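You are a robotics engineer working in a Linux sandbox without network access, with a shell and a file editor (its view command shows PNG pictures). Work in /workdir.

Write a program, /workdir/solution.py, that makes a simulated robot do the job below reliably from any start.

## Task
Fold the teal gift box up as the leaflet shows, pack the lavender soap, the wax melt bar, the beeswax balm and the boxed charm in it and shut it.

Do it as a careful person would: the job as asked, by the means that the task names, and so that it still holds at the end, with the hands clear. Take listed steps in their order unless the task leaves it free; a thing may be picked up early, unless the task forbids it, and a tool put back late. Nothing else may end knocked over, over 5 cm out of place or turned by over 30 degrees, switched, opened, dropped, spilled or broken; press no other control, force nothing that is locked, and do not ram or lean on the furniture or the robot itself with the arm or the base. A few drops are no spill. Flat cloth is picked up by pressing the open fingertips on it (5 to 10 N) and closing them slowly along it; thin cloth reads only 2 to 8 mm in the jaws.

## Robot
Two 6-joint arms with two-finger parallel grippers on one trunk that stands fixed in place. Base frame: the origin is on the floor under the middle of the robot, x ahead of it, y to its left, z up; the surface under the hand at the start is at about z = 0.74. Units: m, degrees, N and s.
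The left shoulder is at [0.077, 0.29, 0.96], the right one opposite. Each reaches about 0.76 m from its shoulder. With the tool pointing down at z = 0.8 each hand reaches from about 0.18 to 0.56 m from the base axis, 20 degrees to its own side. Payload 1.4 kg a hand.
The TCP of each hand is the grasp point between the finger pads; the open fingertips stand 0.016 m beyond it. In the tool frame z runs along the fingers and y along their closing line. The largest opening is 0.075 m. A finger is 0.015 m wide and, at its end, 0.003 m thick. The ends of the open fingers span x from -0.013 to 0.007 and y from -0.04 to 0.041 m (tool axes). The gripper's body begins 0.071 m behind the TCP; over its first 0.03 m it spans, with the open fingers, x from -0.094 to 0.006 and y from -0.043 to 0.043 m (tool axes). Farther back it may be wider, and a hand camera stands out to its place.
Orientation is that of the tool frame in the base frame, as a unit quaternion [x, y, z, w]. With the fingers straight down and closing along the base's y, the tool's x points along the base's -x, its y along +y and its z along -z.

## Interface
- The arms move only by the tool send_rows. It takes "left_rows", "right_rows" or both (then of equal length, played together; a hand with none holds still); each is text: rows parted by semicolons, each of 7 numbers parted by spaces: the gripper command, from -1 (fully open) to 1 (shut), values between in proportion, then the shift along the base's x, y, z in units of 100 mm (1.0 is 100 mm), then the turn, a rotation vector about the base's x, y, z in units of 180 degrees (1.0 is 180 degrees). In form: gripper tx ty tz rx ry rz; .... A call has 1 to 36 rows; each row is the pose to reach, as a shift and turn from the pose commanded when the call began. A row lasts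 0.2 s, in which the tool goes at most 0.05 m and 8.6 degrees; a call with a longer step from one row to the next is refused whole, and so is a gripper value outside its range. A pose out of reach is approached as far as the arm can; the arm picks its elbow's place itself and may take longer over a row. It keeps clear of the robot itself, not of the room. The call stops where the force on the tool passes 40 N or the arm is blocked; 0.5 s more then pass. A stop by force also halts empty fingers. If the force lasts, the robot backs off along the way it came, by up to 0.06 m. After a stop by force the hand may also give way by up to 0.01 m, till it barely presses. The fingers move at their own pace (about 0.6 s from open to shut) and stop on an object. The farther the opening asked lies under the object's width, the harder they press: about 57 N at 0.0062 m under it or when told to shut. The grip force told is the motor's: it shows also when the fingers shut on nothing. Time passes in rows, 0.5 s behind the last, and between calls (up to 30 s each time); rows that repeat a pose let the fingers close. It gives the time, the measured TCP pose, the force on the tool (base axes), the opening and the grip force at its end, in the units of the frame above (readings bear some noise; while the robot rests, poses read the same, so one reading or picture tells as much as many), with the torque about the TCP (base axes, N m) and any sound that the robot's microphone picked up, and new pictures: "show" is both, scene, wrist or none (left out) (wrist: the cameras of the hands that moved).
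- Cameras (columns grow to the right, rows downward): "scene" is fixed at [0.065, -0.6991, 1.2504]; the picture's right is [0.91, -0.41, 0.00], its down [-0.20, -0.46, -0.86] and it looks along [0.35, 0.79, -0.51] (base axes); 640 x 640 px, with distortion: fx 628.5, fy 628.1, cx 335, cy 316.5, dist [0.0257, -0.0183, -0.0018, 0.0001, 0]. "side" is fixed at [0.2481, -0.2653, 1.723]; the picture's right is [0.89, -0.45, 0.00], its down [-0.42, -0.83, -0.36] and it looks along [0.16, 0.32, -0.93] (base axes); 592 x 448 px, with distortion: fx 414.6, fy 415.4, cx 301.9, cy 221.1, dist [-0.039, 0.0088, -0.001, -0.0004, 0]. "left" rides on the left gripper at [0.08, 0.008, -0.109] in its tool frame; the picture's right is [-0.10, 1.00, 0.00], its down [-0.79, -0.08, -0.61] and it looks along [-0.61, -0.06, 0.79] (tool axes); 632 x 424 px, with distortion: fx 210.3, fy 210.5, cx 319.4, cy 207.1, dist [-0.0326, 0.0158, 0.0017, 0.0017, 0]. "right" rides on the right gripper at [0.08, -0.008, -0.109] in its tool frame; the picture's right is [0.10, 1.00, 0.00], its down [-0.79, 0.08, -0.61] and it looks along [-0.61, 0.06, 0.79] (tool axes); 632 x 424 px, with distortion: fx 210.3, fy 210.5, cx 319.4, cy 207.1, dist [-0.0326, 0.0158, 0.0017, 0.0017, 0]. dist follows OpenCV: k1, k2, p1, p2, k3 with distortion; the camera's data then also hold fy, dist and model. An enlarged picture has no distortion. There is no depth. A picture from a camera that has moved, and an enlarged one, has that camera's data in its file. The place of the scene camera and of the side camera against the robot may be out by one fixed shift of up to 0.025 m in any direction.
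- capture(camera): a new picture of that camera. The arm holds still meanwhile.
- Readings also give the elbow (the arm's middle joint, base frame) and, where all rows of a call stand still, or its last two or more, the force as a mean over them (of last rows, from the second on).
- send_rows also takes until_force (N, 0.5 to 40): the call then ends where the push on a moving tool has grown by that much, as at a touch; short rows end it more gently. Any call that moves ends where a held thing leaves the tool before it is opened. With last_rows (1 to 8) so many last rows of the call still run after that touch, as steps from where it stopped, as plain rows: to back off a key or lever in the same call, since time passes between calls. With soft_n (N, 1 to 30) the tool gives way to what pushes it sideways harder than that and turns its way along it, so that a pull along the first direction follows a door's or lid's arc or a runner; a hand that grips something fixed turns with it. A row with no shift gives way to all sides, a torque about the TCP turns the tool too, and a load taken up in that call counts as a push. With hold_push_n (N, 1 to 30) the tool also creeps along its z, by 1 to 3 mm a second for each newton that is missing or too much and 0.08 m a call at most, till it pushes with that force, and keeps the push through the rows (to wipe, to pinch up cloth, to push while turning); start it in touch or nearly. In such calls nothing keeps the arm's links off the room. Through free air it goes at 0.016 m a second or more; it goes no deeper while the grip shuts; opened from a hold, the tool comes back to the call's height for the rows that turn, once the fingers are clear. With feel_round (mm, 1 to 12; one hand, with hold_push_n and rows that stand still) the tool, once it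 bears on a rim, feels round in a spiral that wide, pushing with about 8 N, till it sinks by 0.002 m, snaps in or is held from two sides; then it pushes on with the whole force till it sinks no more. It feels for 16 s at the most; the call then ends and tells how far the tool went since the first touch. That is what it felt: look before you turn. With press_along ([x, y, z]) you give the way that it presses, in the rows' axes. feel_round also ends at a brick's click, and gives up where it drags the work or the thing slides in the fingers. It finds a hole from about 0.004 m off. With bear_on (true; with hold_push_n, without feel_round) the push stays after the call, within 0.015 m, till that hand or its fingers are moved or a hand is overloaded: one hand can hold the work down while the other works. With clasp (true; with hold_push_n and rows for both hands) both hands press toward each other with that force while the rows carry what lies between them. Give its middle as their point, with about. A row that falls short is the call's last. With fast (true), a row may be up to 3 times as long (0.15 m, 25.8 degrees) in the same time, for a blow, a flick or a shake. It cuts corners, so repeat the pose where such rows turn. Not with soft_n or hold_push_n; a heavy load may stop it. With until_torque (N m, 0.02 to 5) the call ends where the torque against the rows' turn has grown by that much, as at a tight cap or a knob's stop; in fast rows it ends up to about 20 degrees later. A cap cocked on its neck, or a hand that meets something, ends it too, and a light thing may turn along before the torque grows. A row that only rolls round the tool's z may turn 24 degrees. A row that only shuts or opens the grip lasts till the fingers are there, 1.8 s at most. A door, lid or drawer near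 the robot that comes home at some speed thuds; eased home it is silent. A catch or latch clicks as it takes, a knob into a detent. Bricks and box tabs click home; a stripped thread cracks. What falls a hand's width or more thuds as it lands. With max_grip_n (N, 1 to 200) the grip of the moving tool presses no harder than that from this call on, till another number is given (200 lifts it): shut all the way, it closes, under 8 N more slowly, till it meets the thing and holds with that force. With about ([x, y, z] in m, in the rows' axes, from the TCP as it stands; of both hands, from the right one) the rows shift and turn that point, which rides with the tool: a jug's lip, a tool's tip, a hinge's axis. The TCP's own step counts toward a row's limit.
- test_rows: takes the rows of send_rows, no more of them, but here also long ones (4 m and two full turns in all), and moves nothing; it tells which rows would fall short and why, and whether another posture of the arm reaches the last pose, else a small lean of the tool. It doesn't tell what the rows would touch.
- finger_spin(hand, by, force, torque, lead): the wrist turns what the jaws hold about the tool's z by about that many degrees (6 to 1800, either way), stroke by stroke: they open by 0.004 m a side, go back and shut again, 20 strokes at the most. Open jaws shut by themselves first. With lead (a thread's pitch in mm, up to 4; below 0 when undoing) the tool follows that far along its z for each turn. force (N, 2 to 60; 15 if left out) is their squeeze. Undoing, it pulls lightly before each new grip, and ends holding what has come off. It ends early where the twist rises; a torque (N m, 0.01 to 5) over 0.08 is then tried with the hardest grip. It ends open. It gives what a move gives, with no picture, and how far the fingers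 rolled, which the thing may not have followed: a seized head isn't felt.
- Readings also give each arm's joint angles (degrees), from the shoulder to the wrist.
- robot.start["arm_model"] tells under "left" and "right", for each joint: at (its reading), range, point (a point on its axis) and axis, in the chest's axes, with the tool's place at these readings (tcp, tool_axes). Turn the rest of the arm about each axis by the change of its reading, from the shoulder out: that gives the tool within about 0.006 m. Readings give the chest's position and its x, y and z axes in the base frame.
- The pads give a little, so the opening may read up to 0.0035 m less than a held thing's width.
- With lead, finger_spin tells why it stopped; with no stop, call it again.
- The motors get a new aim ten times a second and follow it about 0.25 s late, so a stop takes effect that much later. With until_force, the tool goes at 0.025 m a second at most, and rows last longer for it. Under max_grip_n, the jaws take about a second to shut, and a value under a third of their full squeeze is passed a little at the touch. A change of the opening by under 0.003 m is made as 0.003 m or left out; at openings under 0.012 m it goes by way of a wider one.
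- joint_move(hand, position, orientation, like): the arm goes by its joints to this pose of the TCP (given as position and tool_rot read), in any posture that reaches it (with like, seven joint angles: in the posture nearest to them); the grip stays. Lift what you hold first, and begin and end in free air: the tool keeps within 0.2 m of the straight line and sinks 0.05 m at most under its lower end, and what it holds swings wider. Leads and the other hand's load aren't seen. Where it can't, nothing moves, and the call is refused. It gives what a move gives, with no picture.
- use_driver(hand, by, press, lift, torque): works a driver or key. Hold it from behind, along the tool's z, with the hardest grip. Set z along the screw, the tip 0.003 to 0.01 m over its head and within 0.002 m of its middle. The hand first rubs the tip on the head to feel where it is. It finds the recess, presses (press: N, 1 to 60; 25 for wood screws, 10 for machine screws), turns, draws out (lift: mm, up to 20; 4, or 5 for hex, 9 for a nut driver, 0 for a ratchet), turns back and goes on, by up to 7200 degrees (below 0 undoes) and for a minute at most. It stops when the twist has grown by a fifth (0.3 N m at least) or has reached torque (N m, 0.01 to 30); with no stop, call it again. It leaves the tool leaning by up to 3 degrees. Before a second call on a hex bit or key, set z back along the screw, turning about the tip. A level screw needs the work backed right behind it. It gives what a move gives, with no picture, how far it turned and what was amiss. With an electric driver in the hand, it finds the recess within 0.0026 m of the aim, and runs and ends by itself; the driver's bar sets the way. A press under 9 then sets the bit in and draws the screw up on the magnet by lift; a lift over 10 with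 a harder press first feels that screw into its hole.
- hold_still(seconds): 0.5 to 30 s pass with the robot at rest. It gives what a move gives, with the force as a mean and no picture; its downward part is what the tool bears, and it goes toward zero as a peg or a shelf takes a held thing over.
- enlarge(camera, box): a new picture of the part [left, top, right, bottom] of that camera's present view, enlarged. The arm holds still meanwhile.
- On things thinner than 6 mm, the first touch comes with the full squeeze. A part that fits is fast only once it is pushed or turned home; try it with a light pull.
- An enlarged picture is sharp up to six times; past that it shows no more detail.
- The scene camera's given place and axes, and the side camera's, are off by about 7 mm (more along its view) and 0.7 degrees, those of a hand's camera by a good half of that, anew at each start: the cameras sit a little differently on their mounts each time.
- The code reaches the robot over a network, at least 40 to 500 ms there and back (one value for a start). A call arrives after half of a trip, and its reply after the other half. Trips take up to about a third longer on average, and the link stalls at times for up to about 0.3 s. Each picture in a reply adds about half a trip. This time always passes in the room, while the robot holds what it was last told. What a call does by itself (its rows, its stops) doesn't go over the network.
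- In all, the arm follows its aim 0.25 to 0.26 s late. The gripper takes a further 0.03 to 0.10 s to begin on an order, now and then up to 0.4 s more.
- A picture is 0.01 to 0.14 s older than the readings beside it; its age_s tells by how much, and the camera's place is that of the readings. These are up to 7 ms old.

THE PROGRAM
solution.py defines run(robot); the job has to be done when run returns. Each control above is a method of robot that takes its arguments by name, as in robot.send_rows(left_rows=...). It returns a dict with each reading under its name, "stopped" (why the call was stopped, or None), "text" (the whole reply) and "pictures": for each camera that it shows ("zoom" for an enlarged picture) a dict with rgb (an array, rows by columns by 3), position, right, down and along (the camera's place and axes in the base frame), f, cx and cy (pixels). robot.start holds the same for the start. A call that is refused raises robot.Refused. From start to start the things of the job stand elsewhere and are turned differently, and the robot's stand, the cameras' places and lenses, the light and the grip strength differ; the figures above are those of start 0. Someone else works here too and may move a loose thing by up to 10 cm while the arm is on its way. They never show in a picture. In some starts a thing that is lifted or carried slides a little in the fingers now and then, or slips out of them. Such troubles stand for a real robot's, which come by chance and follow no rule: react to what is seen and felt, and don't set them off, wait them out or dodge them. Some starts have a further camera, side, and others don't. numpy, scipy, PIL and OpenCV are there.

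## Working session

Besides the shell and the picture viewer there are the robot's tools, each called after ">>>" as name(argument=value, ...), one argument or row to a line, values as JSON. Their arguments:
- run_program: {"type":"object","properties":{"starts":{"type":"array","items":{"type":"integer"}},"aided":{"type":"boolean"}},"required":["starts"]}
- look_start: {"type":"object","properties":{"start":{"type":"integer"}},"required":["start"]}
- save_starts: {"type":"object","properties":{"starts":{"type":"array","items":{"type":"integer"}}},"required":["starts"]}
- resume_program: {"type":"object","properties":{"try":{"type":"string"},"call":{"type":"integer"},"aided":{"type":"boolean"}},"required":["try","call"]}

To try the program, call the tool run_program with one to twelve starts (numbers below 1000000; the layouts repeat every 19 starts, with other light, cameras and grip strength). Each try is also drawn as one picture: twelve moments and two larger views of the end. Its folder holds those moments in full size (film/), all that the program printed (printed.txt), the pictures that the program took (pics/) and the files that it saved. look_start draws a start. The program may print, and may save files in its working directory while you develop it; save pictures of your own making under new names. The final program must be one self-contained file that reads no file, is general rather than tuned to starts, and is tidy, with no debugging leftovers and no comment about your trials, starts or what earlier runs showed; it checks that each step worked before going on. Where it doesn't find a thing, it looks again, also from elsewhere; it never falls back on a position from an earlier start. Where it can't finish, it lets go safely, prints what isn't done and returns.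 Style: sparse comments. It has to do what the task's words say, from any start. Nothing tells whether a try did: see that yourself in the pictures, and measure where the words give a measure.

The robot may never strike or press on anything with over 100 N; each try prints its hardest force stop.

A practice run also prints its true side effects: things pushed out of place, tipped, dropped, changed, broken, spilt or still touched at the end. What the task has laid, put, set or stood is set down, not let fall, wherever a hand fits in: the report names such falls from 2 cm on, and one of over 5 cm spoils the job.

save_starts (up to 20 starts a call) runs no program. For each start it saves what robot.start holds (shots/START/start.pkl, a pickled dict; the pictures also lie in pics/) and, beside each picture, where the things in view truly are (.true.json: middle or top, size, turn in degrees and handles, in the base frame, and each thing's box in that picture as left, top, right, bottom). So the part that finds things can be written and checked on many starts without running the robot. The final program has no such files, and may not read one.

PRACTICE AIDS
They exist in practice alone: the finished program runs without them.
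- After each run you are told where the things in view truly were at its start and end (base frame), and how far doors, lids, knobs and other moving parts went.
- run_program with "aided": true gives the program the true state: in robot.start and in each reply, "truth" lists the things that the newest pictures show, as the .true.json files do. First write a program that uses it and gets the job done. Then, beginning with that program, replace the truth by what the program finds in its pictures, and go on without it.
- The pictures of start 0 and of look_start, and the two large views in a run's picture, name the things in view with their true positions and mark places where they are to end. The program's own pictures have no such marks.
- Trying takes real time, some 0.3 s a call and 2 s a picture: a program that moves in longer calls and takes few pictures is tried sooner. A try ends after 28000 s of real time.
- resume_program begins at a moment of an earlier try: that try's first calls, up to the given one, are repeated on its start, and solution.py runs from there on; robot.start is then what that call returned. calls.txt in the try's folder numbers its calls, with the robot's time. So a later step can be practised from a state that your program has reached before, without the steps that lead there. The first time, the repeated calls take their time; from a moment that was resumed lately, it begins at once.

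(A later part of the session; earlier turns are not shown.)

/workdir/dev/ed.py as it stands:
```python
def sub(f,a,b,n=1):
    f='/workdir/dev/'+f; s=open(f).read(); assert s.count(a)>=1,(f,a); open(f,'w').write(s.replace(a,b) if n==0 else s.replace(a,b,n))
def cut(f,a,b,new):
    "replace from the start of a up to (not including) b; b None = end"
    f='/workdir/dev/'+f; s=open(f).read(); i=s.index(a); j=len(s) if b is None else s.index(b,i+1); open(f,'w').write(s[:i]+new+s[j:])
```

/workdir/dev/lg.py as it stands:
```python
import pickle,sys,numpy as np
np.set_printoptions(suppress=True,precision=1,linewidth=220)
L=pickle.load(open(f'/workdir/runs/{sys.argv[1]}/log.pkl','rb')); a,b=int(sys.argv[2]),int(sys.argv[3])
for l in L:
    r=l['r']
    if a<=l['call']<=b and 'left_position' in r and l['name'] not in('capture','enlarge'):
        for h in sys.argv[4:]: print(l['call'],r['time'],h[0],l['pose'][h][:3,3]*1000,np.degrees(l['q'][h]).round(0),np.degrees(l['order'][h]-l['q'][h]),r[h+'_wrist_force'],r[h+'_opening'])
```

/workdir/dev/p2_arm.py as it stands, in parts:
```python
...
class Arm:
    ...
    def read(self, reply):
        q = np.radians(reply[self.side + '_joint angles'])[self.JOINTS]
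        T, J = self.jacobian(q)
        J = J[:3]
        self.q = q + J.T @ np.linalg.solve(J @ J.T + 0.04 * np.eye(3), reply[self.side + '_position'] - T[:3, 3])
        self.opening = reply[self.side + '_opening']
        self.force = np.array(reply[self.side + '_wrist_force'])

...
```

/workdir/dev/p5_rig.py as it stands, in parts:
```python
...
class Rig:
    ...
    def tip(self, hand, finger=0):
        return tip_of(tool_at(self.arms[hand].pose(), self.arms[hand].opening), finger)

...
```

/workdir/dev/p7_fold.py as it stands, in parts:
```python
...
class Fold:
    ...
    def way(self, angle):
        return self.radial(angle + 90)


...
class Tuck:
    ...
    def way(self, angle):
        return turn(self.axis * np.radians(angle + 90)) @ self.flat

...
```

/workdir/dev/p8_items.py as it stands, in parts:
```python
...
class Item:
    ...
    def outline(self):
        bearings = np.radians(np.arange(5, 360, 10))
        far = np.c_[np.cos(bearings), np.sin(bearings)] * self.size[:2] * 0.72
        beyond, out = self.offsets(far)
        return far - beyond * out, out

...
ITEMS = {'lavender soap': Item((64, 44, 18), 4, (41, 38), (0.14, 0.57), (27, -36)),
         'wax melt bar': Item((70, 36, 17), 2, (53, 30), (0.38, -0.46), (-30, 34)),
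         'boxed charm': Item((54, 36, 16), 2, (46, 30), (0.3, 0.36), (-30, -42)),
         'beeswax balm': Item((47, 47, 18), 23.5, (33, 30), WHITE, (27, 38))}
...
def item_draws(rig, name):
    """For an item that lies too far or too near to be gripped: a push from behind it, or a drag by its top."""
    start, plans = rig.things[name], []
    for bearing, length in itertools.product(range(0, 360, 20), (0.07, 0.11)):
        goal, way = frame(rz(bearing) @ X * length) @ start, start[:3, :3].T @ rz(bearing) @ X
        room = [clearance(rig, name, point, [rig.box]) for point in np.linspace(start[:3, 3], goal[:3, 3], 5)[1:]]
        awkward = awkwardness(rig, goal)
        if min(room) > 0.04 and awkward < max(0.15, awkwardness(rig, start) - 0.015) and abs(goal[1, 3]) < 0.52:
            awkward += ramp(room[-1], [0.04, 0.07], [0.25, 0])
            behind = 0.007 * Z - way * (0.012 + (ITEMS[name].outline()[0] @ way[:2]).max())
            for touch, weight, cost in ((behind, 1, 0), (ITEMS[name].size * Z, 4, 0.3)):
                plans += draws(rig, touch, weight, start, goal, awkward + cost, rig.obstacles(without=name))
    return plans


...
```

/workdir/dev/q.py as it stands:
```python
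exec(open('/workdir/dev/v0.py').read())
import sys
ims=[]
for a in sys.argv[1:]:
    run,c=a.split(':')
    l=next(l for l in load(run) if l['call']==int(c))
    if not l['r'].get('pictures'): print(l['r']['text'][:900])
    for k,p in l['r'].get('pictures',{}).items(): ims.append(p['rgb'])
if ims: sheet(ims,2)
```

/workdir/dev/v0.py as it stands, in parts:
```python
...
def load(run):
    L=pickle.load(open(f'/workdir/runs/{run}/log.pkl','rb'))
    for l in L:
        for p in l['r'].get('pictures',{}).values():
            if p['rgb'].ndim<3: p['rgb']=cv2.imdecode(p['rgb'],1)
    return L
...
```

```bash
cd /workdir; python3 - <<'E'
import pickle
for l in pickle.load(open('/workdir/runs/088_start81/log.pkl','rb')):
    if 57<=l['call']<=110 and l['r'].get('pictures'):
        t=[t for t in l['r'].get('truth',[]) if t['name']=='boxed charm']
        if t: print(l['call'],list(l['r']['pictures']),t[0]['centre'],t[0]['yaw'],t[0]['tilt'])
E
python3 dev/lg.py 088_start81 58 70 right; python3 dev/q.py 088_start81:59 088_start81:62 088_start81:69 088_start81:106
```

```text
57 ['right'] [0.308, -0.193, 0.748] 180.0 0
59 ['right'] [0.232, -0.186, 0.748] 179.0 0
62 ['right'] [0.232, -0.186, 0.748] 179.0 0
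69 ['right'] [0.26, -0.221, 0.758] 139.0 90
71 ['left'] [0.26, -0.221, 0.758] 139.0 90
73 ['right'] [0.26, -0.221, 0.758] 139.0 90
75 ['left'] [0.26, -0.221, 0.758] 139.0 90
77 ['right'] [0.26, -0.221, 0.758] 139.0 90
79 ['left'] [0.26, -0.221, 0.758] 139.0 90
81 ['right'] [0.26, -0.221, 0.758] 139.0 90
83 ['right'] [0.26, -0.221, 0.758] 139.0 90
85 ['right'] [0.26, -0.221, 0.758] 139.0 90
87 ['right'] [0.26, -0.221, 0.758] 139.0 90
89 ['left'] [0.26, -0.221, 0.758] 139.0 90
91 ['right'] [0.26, -0.221, 0.758] 139.0 90
93 ['left'] [0.26, -0.221, 0.758] 139.0 90
95 ['right'] [0.26, -0.221, 0.758] 139.0 90
97 ['left'] [0.26, -0.221, 0.758] 139.0 90
99 ['right'] [0.26, -0.221, 0.758] 139.0 90
101 ['left'] [0.26, -0.221, 0.758] 139.0 90
103 ['right'] [0.26, -0.221, 0.758] 139.0 90
105 ['right'] [0.26, -0.221, 0.758] 139.0 90
106 ['side'] [0.26, -0.221, 0.758] 139.0 90
58 102.6 r [ 298.8 -184.7  827.3] [ 22.  16. 124.  39.  91.  26.] [ 0.4 -0.8  0.8 -0.   0.8  0.7] [3.2, -0.2, -0.6] 0.0646
60 112.0 r [ 298.4 -184.5  827.2] [ 23.  16. 124.  39.  92.  27.] [ 0.1 -0.7  0.6  0.   0.4  0.1] [2.4, 1.5, -0.7] 0.0
61 115.5 r [ 203.  -153.4  810.5] [ 25.  27. 126.  53.  80.  70.] [ 0.3  0.7  0.7  0.5 -0.7  0.5] [0.1, -2.3, 1.2] 0.0
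63 117.2 r [ 200.3 -154.   773.2] [ 25.  35. 126.  46.  80.  70.] [ 0.3  0.7  0.8 -1.8 -0.6  0.3] [0.7, -0.5, 1.0] 0.0
64 118.5 r [ 203.8 -152.6  770.9] [ 25.  35. 127.  45.  80.  70.] [ 0.3 -1.2  0.7 -1.  -0.6 -0.8] [2.5, -0.5, -2.0] 0.0
65 119.7 r [ 204.4 -152.6  771.1] [ 25.  35. 127.  44.  80.  69.] [ 0.3 -1.2  0.5 -0.7 -0.7 -0.6] [1.5, 0.8, -2.4] 0.0
66 121.2 r [ 200.6 -148.2  767.8] [ 25.  36. 127.  44.  78.  69.] [ 0.3  1.7  0.4 -2.3  1.8 -0.3] [0.1, 1.3, 5.4] 0.0
67 124.7 r [ 289.8 -221.8  759.5] [  8.  45. 108.  54.  88.  54.] [-0.5  1.  -0.9  1.4  0.6 -0.6] [-3.8, 0.2, 1.5] 0.0
68 126.2 r [ 293.4 -224.   813.2] [  8.  37. 107.  63.  88.  54.] [-0.1 -1.1 -0.   0.4  0.3 -0.2] [0.2, 1.1, -1.3] 0.0
70 129.1 r [ 293.5 -224.2  813.4] [  8.  37. 107.  63.  88.  54.] [-0.1 -1.  -0.   0.4  0.3 -0.2] [0.5, 1.1, -1.8] 0.0
```

View /tmp/m.png

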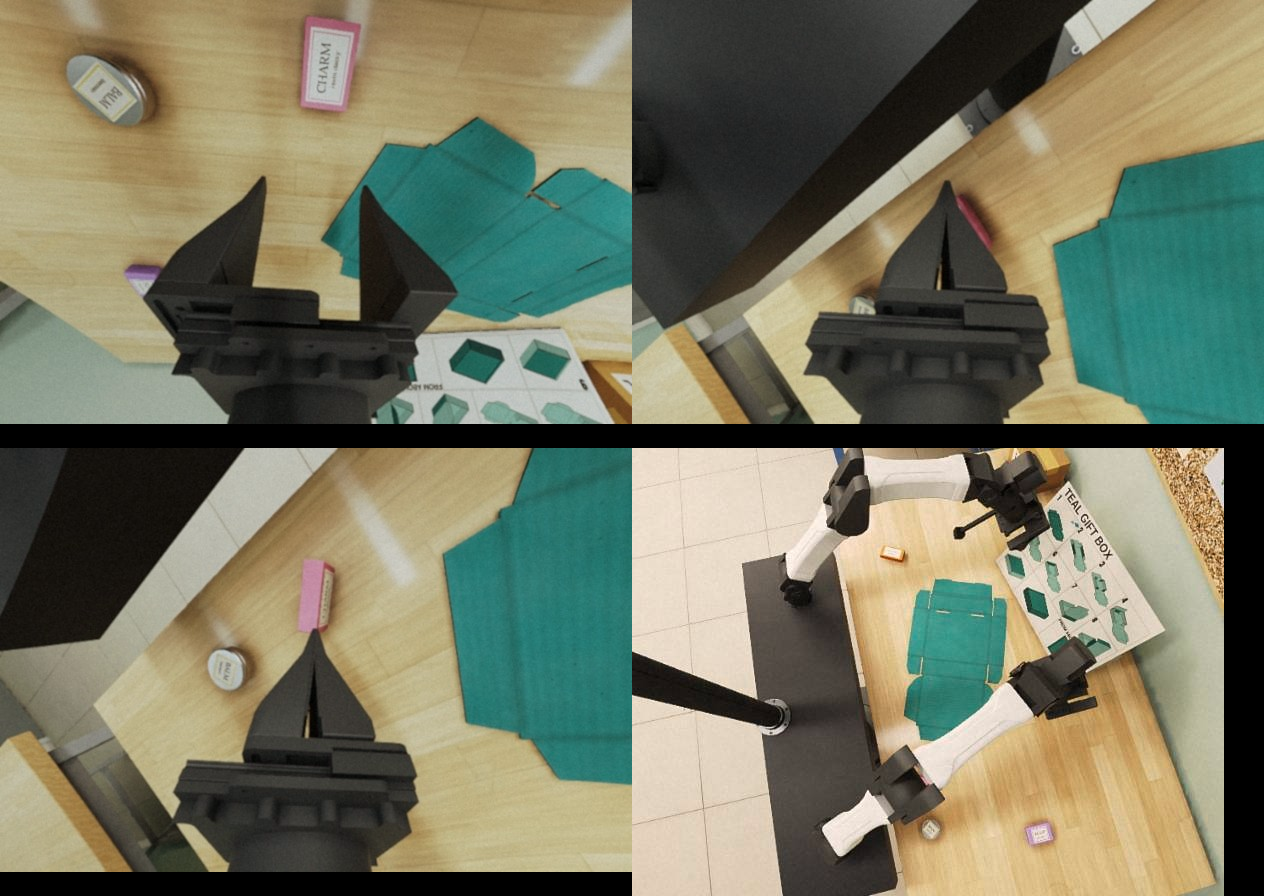

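```bash
cd /workdir; cat > /tmp/t3.py <<'E'
import pickle,glob,re,numpy as np,os
np.set_printoptions(suppress=True,precision=0,linewidth=200)
for f in sorted(glob.glob('/workdir/runs/0[78]*_start*/out.txt')):
    lines=open(f).read().split('\n'); ds=[(k,re.match(r'(\d+) shift (.*) (left|right) Draw (\S+) \[(.*)\]',l)) for k,l in enumerate(lines)]; ds=[(k,m) for k,m in ds if m]
    if not ds or not os.path.exists(f[:-7]+'log.pkl'): continue
    L={l['call']:l for l in pickle.load(open(f[:-7]+'log.pkl','rb'))}
    for k,m in ds:
        c,name,h=int(m[1]),m[2],m[3]; goal=np.array(m[5].split(),float)
        caps=[x for x in range(c+1,c+25) if x in L and L[x]['name']=='capture']
        if len(caps)<2 or caps[1]-caps[0]<5: continue
        T=[[t for t in L[x]['r'].get('truth',[]) if t['name']==name] for x in caps[:2]]
        if not all(T): print(f[14:-8],c,'unseen'); continue
        a,b=T[0][0],T[1][0]; P=L[caps[1]-2]['pose'][h]; P0=L[caps[1]-3]['pose'][h]; tip=P[:3,3]+P[:3,2]*0.016; tip0=P0[:3,3]+P0[:3,2]*0.016
        top=np.linalg.norm(tip0[:2]-a['centre'][:2])<0.02
        print(f[14:-8],c,name[:5],m[4],'TOP' if top else 'beh','from',np.array(a['centre'][:2])*1000,'miss',(np.array(b['centre'][:2])-goal[:2])*1000,'tilt',b['tilt'],'lean',int(np.degrees(np.arccos(-P[2,2]))),'z',int(tip0[2]*1000),int(tip[2]*1000),'F',L[caps[1]-3]['r'][h+'_wrist_force'][2])
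E
python3 /tmp/t3.py
```

```text
076_start26 524 laven 0.73 beh from [707. 303.] miss [-3.  7.] tilt 0 lean 45 z 757 750 F 2.0
076_start26 532 laven 0.87 beh from [597. 307.] miss [-1.  5.] tilt 0 lean 29 z 758 745 F 1.2
076_start32 55 wax m 0.52 TOP from [209. 185.] miss [-1.  3.] tilt 0 lean 30 z 768 760 F -0.8
076_start34 444 wax m 0.93 beh from [584. 235.] miss [-2.  4.] tilt 0 lean 14 z 758 742 F 0.4
081_start30 85 beesw 0.83 beh from [ 235. -243.] miss [-95. -33.] tilt 0 lean 0 z 915 915 F -2.1
081_start30 720 beesw 0.67 beh from [ 212. -309.] miss [-47.  32.] tilt 0 lean 29 z 757 747 F -2.0
081_start30 728 beesw 0.79 beh from [ 213. -378.] miss [-43.  40.] tilt 0 lean 39 z 756 746 F 1.2
081_start30 804 beesw 0.8 beh from [ 217. -440.] miss [-23.  60.] tilt 0 lean 0 z 914 915 F -0.5
081_start30 831 beesw 0.8 beh from [ 217. -440.] miss [-23.  60.] tilt 0 lean 0 z 914 914 F -0.7
081_start30 858 beesw 0.72 beh from [ 217. -440.] miss [12.  3.] tilt 0 lean 39 z 756 747 F -2.2
081_start40 57 wax m 0.84 beh from [603. 116.] miss [2. 3.] tilt 0 lean 30 z 756 747 F -2.4
081_start40 83 boxed 0.9 beh from [ 565. -193.] miss [ 1. 19.] tilt 0 lean 31 z 757 751 F 1.3
081_start41 95 beesw 0.53 beh from [708.  29.] miss [-5. -5.] tilt 0 lean 54 z 758 747 F 1.5
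081_start41 103 beesw 0.3 beh from [735.  75.] miss [-10.  11.] tilt 0 lean 61 z 756 746 F 1.4
081_start41 112 beesw 0.31 beh from [720.  11.] miss [-7.  1.] tilt 0 lean 61 z 759 746 F 1.3
081_start41 539 beesw -0.03 TOP from [753. -49.] miss [-1. -2.] tilt 0 lean 63 z 767 763 F 0.8
081_start49 85 beesw 0.83 beh from [ 235. -243.] miss [-95. -33.] tilt 0 lean 0 z 915 915 F -1.3
081_start50 55 wax m 0.82 beh from [650. 221.] miss [ 6. -1.] tilt 0 lean 28 z 758 741 F 1.4
082_start30 85 beesw 0.83 beh from [ 235. -243.] miss [5. 5.] tilt 0 lean 29 z 756 747 F -1.3
082_start59 59 wax m 0.84 beh from [603. 116.] miss [2. 3.] tilt 0 lean 29 z 757 746 F 1.3
082_start59 85 boxed 0.84 beh from [ 622. -157.] miss [ 9. 14.] tilt 0 lean 31 z 755 751 F 0.7
082_start60 76 beesw 0.53 beh from [708.  29.] miss [-8. -9.] tilt 0 lean 54 z 756 745 F 1.3
082_start60 85 beesw 0.28 beh from [732.  71.] miss [-1. -7.] tilt 0 lean 64 z 759 759 F 3.8
082_start60 100 beesw 0.54 beh from [749. 133.] miss [ 11. -60.] tilt 0 lean 55 z 754 744 F 2.6
082_start64 470 laven 0.73 beh from [707. 303.] miss [-1.  4.] tilt 0 lean 46 z 754 753 F 1.0
082_start64 478 laven 0.88 beh from [599. 304.] miss [6. 5.] tilt 0 lean 30 z 754 749 F -2.2
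086_start60 76 beesw 0.55 beh from [708.  29.] miss [37. 20.] tilt 0 lean 55 z 743 747 F 3.4
086_start60 86 beesw 0.68 beh from [687. -60.] miss [-2.  5.] tilt 0 lean 57 z 755 756 F 4.1
086_start68 85 beesw 0.83 beh from [ 235. -243.] miss [8. 2.] tilt 0 lean 29 z 746 745 F 2.0
086_start69 53 wax m 0.82 beh from [650. 221.] miss [-1. -1.] tilt 0 lean 29 z 745 744 F 2.7
086_start70 649 beesw -0.14 TOP from [ 211. -210.] miss [ 3. 11.] tilt 0 lean 14 z 759 759 F 11.3
086_start70 705 wax m 0.08 beh from [209. 185.] miss [-4. 71.] tilt 0 lean 33 z 760 758 F 13.3
086_start70 717 wax m 0.34 beh from [216. 151.] miss [6. 2.] tilt 0 lean 40 z 748 749 F 3.7
086_start70 727 wax m 0.5 beh from [236.  52.] miss [9. 3.] tilt 0 lean 15 z 745 743 F 1.0
086_start72 488 wax m 0.93 beh from [584. 235.] miss [-5.  0.] tilt 0 lean 13 z 742 743 F 0.7
087_start70 537 wax m 0.53 TOP from [209. 185.] miss [11. -8.] tilt 0 lean 29 z 759 760 F 5.6
088_start78 55 wax m 0.84 beh from [603. 116.] miss [2. 4.] tilt 0 lean 29 z 749 742 F 1.3
088_start78 82 boxed 0.83 beh from [ 622. -157.] miss [-2. 18.] tilt 0 lean 30 z 746 747 F 2.7
088_start79 93 beesw 0.61 beh from [708.  29.] miss [  3. -11.] tilt 0 lean 56 z 756 759 F 5.2
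088_start81 59 boxed 0.81 beh from [ 232. -186.] miss [-60.  29.] tilt 90 lean 29 z 754 745 F 5.4
088_start83 510 laven 0.73 beh from [707. 303.] miss [1. 5.] tilt 0 lean 46 z 751 752 F 2.9
088_start83 519 laven 0.87 beh from [601. 305.] miss [1. 7.] tilt 0 lean 29 z 745 746 F 2.6
088_start87 82 beesw 0.83 beh from [ 235. -243.] miss [6. 0.] tilt 0 lean 30 z 748 747 F 3.0
088_start89 55 wax m 0.5 beh from [267. 176.] miss [ 72. -11.] tilt 0 lean 28 z 750 755 F 1.8
```

```bash
cd /workdir; cat > /tmp/t4.py <<'E'
import pickle,glob,re,numpy as np,os
N=('lavender soap','wax melt bar','boxed charm','beeswax balm'); n=0
for f in sorted(glob.glob('/workdir/runs/0[78]*_start*/log.pkl')):
    L=pickle.load(open(f,'rb')); n+=1; out=open(f[:-7]+'out.txt').read() if os.path.exists(f[:-7]+'out.txt') else ''
    slips=re.findall(r'(\d+)   gripped 0.0\d+\n(?:.*\n){0,2}?! (\d+) stopped in row (\d+).*held thing',out)
    tilts={(t['name'],t['tilt']) for l in L for t in l['r'].get('truth',[]) if t['name'] in N and t['tilt']>25}
    if slips or tilts: print(f[14:-8],[(int(b)-int(a),r) for a,b,r in slips],tilts)
print(n)
E
python3 /tmp/t4.py; grep -h "^!" runs/088_start78/out.txt; sed -n 425,436p runs/088_start78/calls.txt >/dev/null; python3 dev/lg.py 088_start78 426 437 left right; grep -n "def click_home" -B2 -A42 dev/p7_fold.py
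```

```text
076_start26 [(2, '7')] set()
076_start34 [] {('boxed charm', 31)}
086_start70 [(2, '6'), (1, '4')] set()
087_start70 [(2, '6')] set()
088_start81 [] {('boxed charm', 90)}
088_start89 [(2, '1')] set()
65
! 434 stopped in row 2 (right hand): the force on the tool passed its limit at 40 N (the reading 
426 972.3 l [380.5  89.7 776.5] [ 29.  34. 109.  24.  86.  29.] [ 0.3  2.4 -0.2  2.4  3.9  0.4] [-1.6, 0.7, 4.6] 0.0464
426 972.3 r [368.9 -22.9 753.6] [ 29.  44. 112.   8.  70.  81.] [ 0.3  7.4  2.6  6.8 12.2 -2.1] [-1.3, -4.1, 25.5] 0.0
427 974.1 l [384.4  83.6 769.9] [ 32.  37. 105.  26.  92.  30.] [-0.9  0.7  1.2  0.1  2.1 -1.1] [-0.3, -3.0, 2.5] 0.0308
427 974.1 r [369.  -22.8 753.6] [ 29.  44. 112.   8.  70.  81.] [ 0.4  7.4  2.6  6.8 12.3 -2.1] [-1.9, -3.6, 26.6] 0.0
428 975.5 l [384.5  87.4 769.3] [ 31.  37. 105.  27.  93.  30.] [-0.6  0.8  1.  -0.1  1.6 -1. ] [-0.1, -1.9, 5.2] 0.0218
428 975.5 r [372.7 -19.8 756.7] [ 29.  44. 112.   8.  70.  82.] [ 0.3  4.8  1.7  4.3  8.  -1.4] [-1.8, -4.1, 18.7] 0.0
429 976.8 l [384.5  88.4 769.4] [ 31.  37. 105.  27.  92.  30.] [-0.2  0.7  1.  -0.2  2.2 -0.9] [0.2, 0.3, 4.5] 0.0187
429 976.8 r [372.8 -19.7 756.8] [ 29.  44. 112.   8.  70.  82.] [ 0.3  4.8  1.7  4.3  8.  -1.4] [-0.9, -2.6, 17.3] 0.0
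430 979.4 l [382.6  88.9 769. ] [ 35.  43.  95.  39. 101.  34.] [ 1.3  3.2  0.4 -0.8  3.2  1.1] [-1.9, 6.4, 9.6] 0.0125
430 979.4 r [372.8 -19.8 756.8] [ 29.  44. 112.   8.  70.  82.] [ 0.3  4.8  1.7  4.3  8.  -1.4] [-0.9, -2.7, 17.6] 0.0
431 981.4 l [380.8  96.4 762.8] [ 31.  38. 105.  27.  94.  30.] [-0.3 -1.6  0.7 -0.7 -0.5 -0.5] [2.9, -2.0, -1.4] 0.0254
431 981.4 r [372.8 -19.7 756.9] [ 29.  44. 112.   8.  70.  82.] [ 0.3  4.8  1.7  4.3  8.1 -1.4] [-1.5, -2.6, 16.1] 0.0
432 982.6 l [381.5  93.5 763.4] [ 31.  38. 105.  27.  93.  30.] [-0.3 -1.5  0.6 -0.2  0.2 -0.5] [1.4, -3.4, 0.0] 0.0082
432 982.6 r [372.9 -19.4 756.9] [ 29.  44. 112.   8.  70.  82.] [ 0.3  4.8  1.7  4.4  8.1 -1.4] [-1.4, -0.8, 14.7] 0.0
433 985.1 l [381.7  88.2 773.6] [ 35.  43.  94.  41. 102.  34.] [ 1.5  4.3 -0.2 -0.9  3.9  1.9] [-8.0, 10.5, 12.2] 0.0101
433 985.1 r [374.3 -19.4 760.1] [ 29.  43. 112.   8.  69.  82.] [ 0.5  5.1  1.7  4.4  8.5 -1.4] [-1.6, -4.5, 19.1] 0.0
434 986.3 l [381.4  91.3 766. ] [ 35.  43.  96.  39. 102.  34.] [ -4.4  -6.8  10.5 -12.1  -9.   -4.3] [-3.4, 3.5, -0.1] 0.0164
434 986.3 r [376.2 -17.7 759.5] [ 28.  44. 112.   6.  69.  82.] [ 0.6  4.8  1.3  6.3  9.1 -1.6] [-0.8, -2.3, 4.0] 0.0
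436 988.9 l [372.7  77.2 835.2] [ 38.  37.  89.  53. 103.  37.] [ 0.  -2.1  0.9 -1.3 -0.4 -0.1] [0.0, 0.3, -1.9] 0.0254
436 988.9 r [375.9 -17.9 759.6] [ 28.  44. 112.   6.  69.  82.] [ 0.   0.   0.1 -0.3  0.   0. ] [-0.7, -0.2, 0.1] 0.0
437 991.1 l [372.8  76.9 835.4] [ 38.  37.  89.  53. 103.  37.] [-0.  -2.1  1.  -1.3 -0.4 -0.1] [0.1, 0.9, -1.1] 0.0254
437 991.1 r [366.2 -57.3 814.7] [ 24.  31. 117.  17.  69.  77.] [-0.6 -1.2  0.9 -0.7 -2.1 -0.7] [2.3, 1.7, -1.9] 0.0
317-
318-
319:def click_home(rig, hand, roll):
320-    """Squeezes the double wall and rolls the hand inward, which draws the tabs down into their slots."""
321-    for squeeze, lean in ((45, -12), (55, -14), (55, -17), (55, -20)):
322-        rig.grip(hand, 0.0, squeeze)
323-        rig.say('squeezed', rig.arms[hand].opening)
324-        rig.move({hand: [roll.clamp(0, lean=lean * share, weight=6) for share in (0.25, 0.5, 0.75, 1)]}, hold=3)
325-        rig.say('  leaned', rig.arms[hand].opening, [arm.force for arm in rig.arms.values()])
326-        if rig.clicks >= 2:
327-            rig.move({hand: [roll.clamp(0, lean=lean * share, weight=3) for share in (0.75, 0.5, 0.25)]})
328-        rig.move({hand: [roll.clamp(0.025)]})
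329-        if rig.clicks >= 2:
330-            break
331-    rig.move({hand: [roll.clamp(0.03, 0.07)]}, hold=2)
332-
333-
334-class Tuck:
335-    """Shut fingertips swing an ear inward round its upright crease, pushing low down at first."""
336-    UNTOUCHED = 1,
337-
338-    def __init__(self, box, name, top, skew, pitch):
339-        panel = PANELS[name]
340-        self.recipe = name, top, skew, pitch
341-        self.flat, self.out = box.way(panel.out), box.way(PANELS[panel.parent].out)
342-        self.axis = np.cross(self.out, self.flat)
343-        self.crease = carry(box.pose, panel.crease * [1, 1, 0]) + 0.001 * self.out
344-        self.top, self.finger, self.radius = top, 0, 0.036
345-        self.rest = box.angles[name] if box.angles[name] > 5 else SPLAYED
346-        self.start = self.rest - 45
347-        self.yaw = heading(turn(self.axis * np.radians(skew)) @ self.flat)
348-        self.leans = [self.lean(angle, slack, pitch) for angle, slack in ((15, -0.2), (top, 0.4))]
349-        self.cost = sum(np.linalg.norm(lean) for lean in self.leans) / 150
350-
351-    def way(self, angle):
352-        return turn(self.axis * np.radians(angle + 90)) @ self.flat
353-
354-    def lean(self, angle, slack, pitch):
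355-        """The least lean at which the tip, not the finger's flank, meets the ear."""
356-        way = self.way(angle)
357-        for more in range(0, 60, 4):
358-            lean = pitch - more * way
359-            flanks = np.array([(x, y, -1) for x in (0, -0.8) for y in (-0.2, 0.2)]) @ attitude(self.yaw, lean).T
360-            if (flanks @ way / flanks[:, 2]).max() < slack:
361-                break
```

```bash
cd /workdir; for s in 82 87; do grep -E "nudged|lowered|Mishap: the lid|mishap|studied|shut |tucked" runs/088_start$s/out.txt | sed -n '/ shut /,$p' | cut -c1-170; echo; done; grep -h -E "lowered" runs/08[268]_start*/out.txt | awk '{printf "%s%s:%s", ($3=="3"?"\n":" "),$3,$4}' | tail -32
```

```text
548 shut left 1.0 ('front wall', 108, 0, 1, 8) ('back wall', 180, 0, -1, 8)
561   nudged 4.5 2.0742906110326755
566   nudged 5.5 -1.9842321505116334
568   lowered 3 159.6
570   lowered 3.5 159.4
572   lowered 5 159.3
574   lowered 6.5 159.3
576   lowered 8 159.2
578   lowered 10 159.2
Mishap: the lid does not go down
579 mishap [0.384, 0.023, 0.741] 179.0 0 fwl=89 wtp=79 iwl=99 bwl=90 ld=70 lfp=118 lfer=89 lber=90 rfer=89 rber=90
603 studied 5 bwl=47/50 ld=43/42 lfp=72/70
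611 shut left 1.0 ('front wall', 108, 0, 1, 8) ('back wall', 180, 0, -1, 8)
624   nudged 4.5 -6.153910507416066
626   lowered 3 163.1
628   lowered 3.5 166.6
629 tucked [0.386, 0.039, 0.741] -179.0 0 bwl=86 ld=82 lfp=117
653 studied 6 bwl=87/87 ld=90/93 lfp=87/86

599 shut left 1.0 ('front wall', 108, 0, 1, 8) ('back wall', 180, 0, -1, 8)
612   nudged 4.5 -2.2590470228290305
614   lowered 3 161.2
616   lowered 3.5 162.3
618   lowered 5 163.3
620   lowered 6.5 163.6
622   lowered 8 163.9
624   lowered 10 164.3
Mishap: the lid does not go down
625 mishap [0.384, 0.019, 0.741] 179.0 0 bwl=90 ld=75 lfp=112 lber=89 rber=89
651 studied 6 bwl=87/86 ld=85/85 lfp=64/91
675 studied 6 bwl=88/87 ld=89/93 lfp=96/87


3:163.3 3.5:165.5 5:166.2 6.5:166.7
3:164.0 3.5:166.8
3:164.2 3.5:166.4 5:167.1
3:165.4 3.5:168.1
3:165.7 3.5:165.3 5:165.2 6.5:165.2 8:165.3 10:165.4
3:164.5 3.5:167.7
3:164.0 3.5:167.0
3:162.8 3.5:166.3 5:166.6
3:164.2 3.5:167.5
3:163.9 3.5:166.4 5:166.8
3:162.8 3.5:165.8 5:166.2 6.5:166.3 8:166.4 10:166.7
3:163.7 3.5:166.9
3:163.9 3.5:166.5
3:162.5 3.5:164.3 5:165.0 6.5:165.2 8:165.2 10:167.4
3:162.6 3.5:165.3 5:165.8 6.5:166.1 8:166.3 10:169.2
3:163.0 3.5:165.1 5:166.0 6.5:166.0 8:166.2 10:168.6
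3:162.7 3.5:165.2 5:165.8 6.5:166.1 8:166.3 10:166.4
3:160.6 3.5:160.9 5:161.3 6.5:161.8 8:162.2 10:163.1
3:164.0 3.5:166.5
3:161.3 3.5:162.0 5:163.4 6.5:164.2 8:164.3 10:164.4
3:162.5 3.5:164.8 5:164.8 6.5:165.0 8:165.8 10:166.1
3:162.0 3.5:163.5 5:164.7 6.5:164.9 8:165.1 10:165.3
3:163.2 3.5:165.4 5:165.5 6.5:166.2 8:166.4 10:166.5
3:163.4 3.5:166.4 5:166.8
3:163.3 3.5:166.7
3:159.6 3.5:159.4 5:159.3 6.5:159.3 8:159.2 10:159.2
3:163.1 3.5:166.6
3:163.7 3.5:166.4 5:166.7
3:161.2 3.5:162.3 5:163.3 6.5:163.6 8:163.9 10:164.3
3:162.1 3.5:164.3 5:164.4 6.5:164.7 8:165.1 10:165.8
```

```bash
cd /workdir/dev; python3 - <<'E'
exec(open('ed.py').read())
sub('p8_items.py','''            behind = 0.007 * Z - way * (0.012 + (ITEMS[name].outline()[0] @ way[:2]).max())
            for touch, weight, cost in ((behind, 1, 0), (ITEMS[name].size * Z, 4, 0.3)):
''','''            behind = 0.007 * Z - way * (0.024 + (ITEMS[name].outline()[0] @ way[:2]).max())
            for touch, weight, cost in ((ITEMS[name].size * Z - 0.003 * way, 4, 0), (behind, 1, 0.2)):
''')
sub('p8_items.py','a push from behind it, or a drag by its top."""','a drag by its top, or a push from behind it."""')
E
grep -n checkpoint ../runs/088_start{78,79,81,83,87}/out.txt | grep -E "survey|raise_back"; cat p6_see.py | sed -n 1,140p
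```

```text
../runs/088_start78/out.txt:13:checkpoint survey call 34 t 63.9
../runs/088_start78/out.txt:166:checkpoint raise_back call 520 t 1191.3
../runs/088_start79/out.txt:13:checkpoint survey call 34 t 71.8
../runs/088_start79/out.txt:157:checkpoint raise_back call 514 t 1224.6
../runs/088_start81/out.txt:13:checkpoint survey call 34 t 55.5
../runs/088_start83/out.txt:13:checkpoint survey call 34 t 52.9
../runs/088_start83/out.txt:159:checkpoint raise_back call 508 t 995.2
../runs/088_start87/out.txt:13:checkpoint survey call 34 t 50.3
../runs/088_start87/out.txt:144:checkpoint raise_back call 485 t 928.4

class View:
    """A picture and the pose of its camera (x right, y down, z along)."""

    def __init__(self, picture, pose, blockers=(), arm=None):
        self.pose, self.arm, self.q = pose, arm, arm and arm.q
        self.focal = np.array([picture['f'], picture.get('fy', picture['f'])])
        self.centre = np.array([picture['cx'], picture['cy']])
        self.dist = picture.get('dist', np.zeros(5))
        self.rgb = np.float32(picture['rgb'])
        self.blockers = np.reshape(blockers, (-1, 4))
        red, green, _ = cv2.split(self.rgb)
        self.teal = (green - red) / (green + red + 16)
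        card, light = cv2.GaussianBlur(self.teal, (0, 0), 1) > 0.16, self.rgb.max(-1) > 70
        self.dark = cv2.dilate(cv2.erode(np.float32(~card & ~light), np.ones((7, 7))), np.ones((13, 13)))
        # 1 for card, -1 for anything else that is light, 0 for the dark of the arms.
        self.verdicts = cv2.GaussianBlur(np.float32(np.where(card, 1, -1.0 * light)), (0, 0), 2)

    def project(self, points):
        local = carry(invert(self.pose), points)
        xy = local[..., :2] / np.maximum(local[..., 2:], 1e-3)
        r2 = np.minimum((xy ** 2).sum(-1, keepdims=True), 6)
        k1, k2, p1, p2 = self.dist[:4]
        return self.centre + self.focal * (xy * (1 + k1 * r2 + k2 * r2 ** 2 + 2 * xy @ [[p2], [p1]]) + r2 * [p2, p1])

    def sample(self, image, pixels, extend=True):
        border = cv2.BORDER_REPLICATE if extend else cv2.BORDER_CONSTANT
        return cv2.remap(image, np.float32(pixels), None, cv2.INTER_LINEAR, borderMode=border)

    def shows(self, points):
        """Whether these points lie in the picture, with no arm before them."""
        pixels = self.project(points)
        seen = ((pixels > 3) & (pixels < np.array(self.teal.shape[::-1]) - 4)).all(-1)
        seen &= self.sample(self.dark, pixels[None])[0] < 0.5
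        rays, balls = points - self.pose[:3, 3], self.blockers[:, :3] - self.pose[:3, 3]
        along = np.clip(unit(rays) @ balls.T, 0, np.linalg.norm(rays, axis=-1, keepdims=True))
        miss = (balls ** 2).sum(1) - 2 * along * (unit(rays) @ balls.T) + along ** 2
        return seen & (miss > self.blockers[:, 3] ** 2).all(-1)


def panel_edges():
    """Points along all outlines: panel number, place, outward direction, and whether the card is cut there."""
    found = []
    for number, panel in enumerate(PANELS.values()):
        for hole, corners in enumerate(panel.contours):
            sense = np.sign(cv2.contourArea(np.float32(corners[:, :2]), True)) * (-1 if hole else 1)
            for a, b in zip(corners, np.roll(corners, -1, 0)):
                out, count = np.cross(unit(b - a), Z) * sense, int(np.linalg.norm(b - a) / 0.0045)
                found += [[number, *(a + (b - a) * (k + 0.5) / count), *out] for k in range(count)]
    found = np.array(found)
    beyond = found[:, 1:4] + 0.001 * found[:, 4:]
    return found[:, 0].astype(int), found[:, 1:4], found[:, 4:], ~np.any([p.covers(beyond) for p in PANELS.values()], 0)


OWNER, EDGE, OUTWARD, CUT = panel_edges()
NAMES = list(PANELS)


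def hinges_of(name):
    return [] if name == 'base' else [name] + hinges_of(PANELS[name].parent)


MOVES = np.array([[hinge in hinges_of(name) for hinge in NAMES] for name in NAMES])


def card_depth(frames, eye, points):
    """How far along each ray, as a share of the way to its point, the nearest card lies."""
    nearest = np.full(len(points), np.inf)
    for name, panel in PANELS.items():
        back = invert(frames[name])
        start, rays = carry(back, eye), (points - eye) @ back[:3, :3].T
        share = (CARD / 2 - start[2]) / (rays[:, 2] + 1e-12)
        hit = (share > 0) & panel.covers(start + share[:, None] * rays)
        nearest[hit] = np.minimum(nearest[hit], share[hit])
    return nearest


Marks = namedtuple('Marks', 'owner point across pixel normal stripe cut')


def expected_marks(view, box):
    """Edges that the view should show: steps from teal to other things, and pale cut edges between teal faces."""
    frames, eye = box.frames(), view.pose[:3, 3]
    poses = np.array([frames[name] for name in NAMES])[OWNER]
    points = np.einsum('nij,nj->ni', poses[:, :3, :3], EDGE) + poses[:, :3, 3]
    planes = np.array([invert(frames[name])[2] for name in NAMES]) - [0, 0, 0, CARD / 2]
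    edge_on = planes[np.abs(planes @ [*eye, 1]) < 0.016]
    keep = np.flatnonzero(view.shows(points) & (np.abs(points @ edge_on[:, :3].T + edge_on[:, 3]) > 0.003).all(1))
    points, faces = points[keep], poses[keep, :3, 2]
    outward = np.einsum('nij,nj->ni', poses[keep, :3, :3], OUTWARD[keep])
    rays = points - eye
    across = unit(np.cross(rays, np.cross(faces, outward)))
    across *= np.sign((across * outward).sum(1, keepdims=True))
    near_face = -CARD / 2 * np.sign((faces * rays).sum(1)) * (faces * across).sum(1)
    pixel = view.project(points)
    normal = (view.project(points + MM * across) - pixel) / MM
    along = unit(view.project(points + MM * np.cross(faces, outward)) - pixel)
    normal -= along * (normal * along).sum(1, keepdims=True)
    scale = np.linalg.norm(normal, axis=1) + 1e-9
    probes = [points + across * offset[:, None] for offset in
              (0 * scale, np.abs(near_face) + 2.5 / scale, np.abs(near_face) + 4.5 / scale, near_face - 2.5 / scale)]
    here, outside, further, inside = card_depth(frames, eye, np.vstack(probes)).reshape(4, -1)
    hidden = 1 - 0.006 / np.linalg.norm(rays, axis=1)
    width = -2 * near_face * scale
    stripe = np.isfinite(outside)
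    good = (np.minimum(here, outside) > hidden) & np.isfinite(inside) \
        & np.where(stripe, CUT[keep] & (width > 1.6), np.isinf(further))
    points += across * np.where(stripe | ~CUT[keep], 0, near_face)[:, None]
    marks = OWNER[keep], points, across / scale[:, None], view.project(points), unit(normal), stripe * width, CUT[keep]
    return Marks(*(field[good] for field in marks))


def responses(view, marks, reach):
    """How well each mark fits at each half-pixel offset along its normal."""
    pad = 8
    offsets = np.arange(-2 * (reach + pad), 2 * (reach + pad) + 1) / 2
    lines = marks.pixel[:, None] + offsets[:, None] * marks.normal[:, None]
    along = marks.normal[:, None, ::-1] * [1, -1]
    teal = np.mean([view.sample(view.teal, lines + k * along) for k in (-1.5, 0, 1.5)], 0)
    teal = np.clip(teal / max(0.08, 0.6 * np.percentile(teal, 80)), 0, 1)
    columns = np.arange(2 * pad, len(offsets) - 2 * pad)
    span = np.minimum(np.round(marks.stripe + 3), 2 * pad).astype(int)[:, None]
    before, after = (np.take_along_axis(teal, columns + k * span, 1) for k in (-1, 1))
    middle = (teal[:, columns - 1] + teal[:, columns] + teal[:, columns + 1]) / 3
    step = (before + teal[:, columns - 1] - after - teal[:, columns + 1]) / 2
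    return offsets[columns], np.where(marks.stripe[:, None] > 0, np.minimum(before, after) - middle, step)


def support(view, marks):
    """For each mark, from 0 to 1, how far the picture bears it out."""
    return np.clip(responses(view, marks, 2)[1].max(1) / 0.5, 0, 1) if len(marks.owner) else np.zeros(0)


def outline_merit(view, box):
    """The teal within the box's silhouette, less all else within it."""
    frames, mask = box.frames(), np.zeros(view.teal.shape, np.uint8)
    for name, panel in PANELS.items():
        rim = carry(frames[name], panel.rim)
        rim = rim[(rim - view.pose[:3, 3]) @ view.pose[:3, 2] > 0.01]
        if len(rim) > 2:
```

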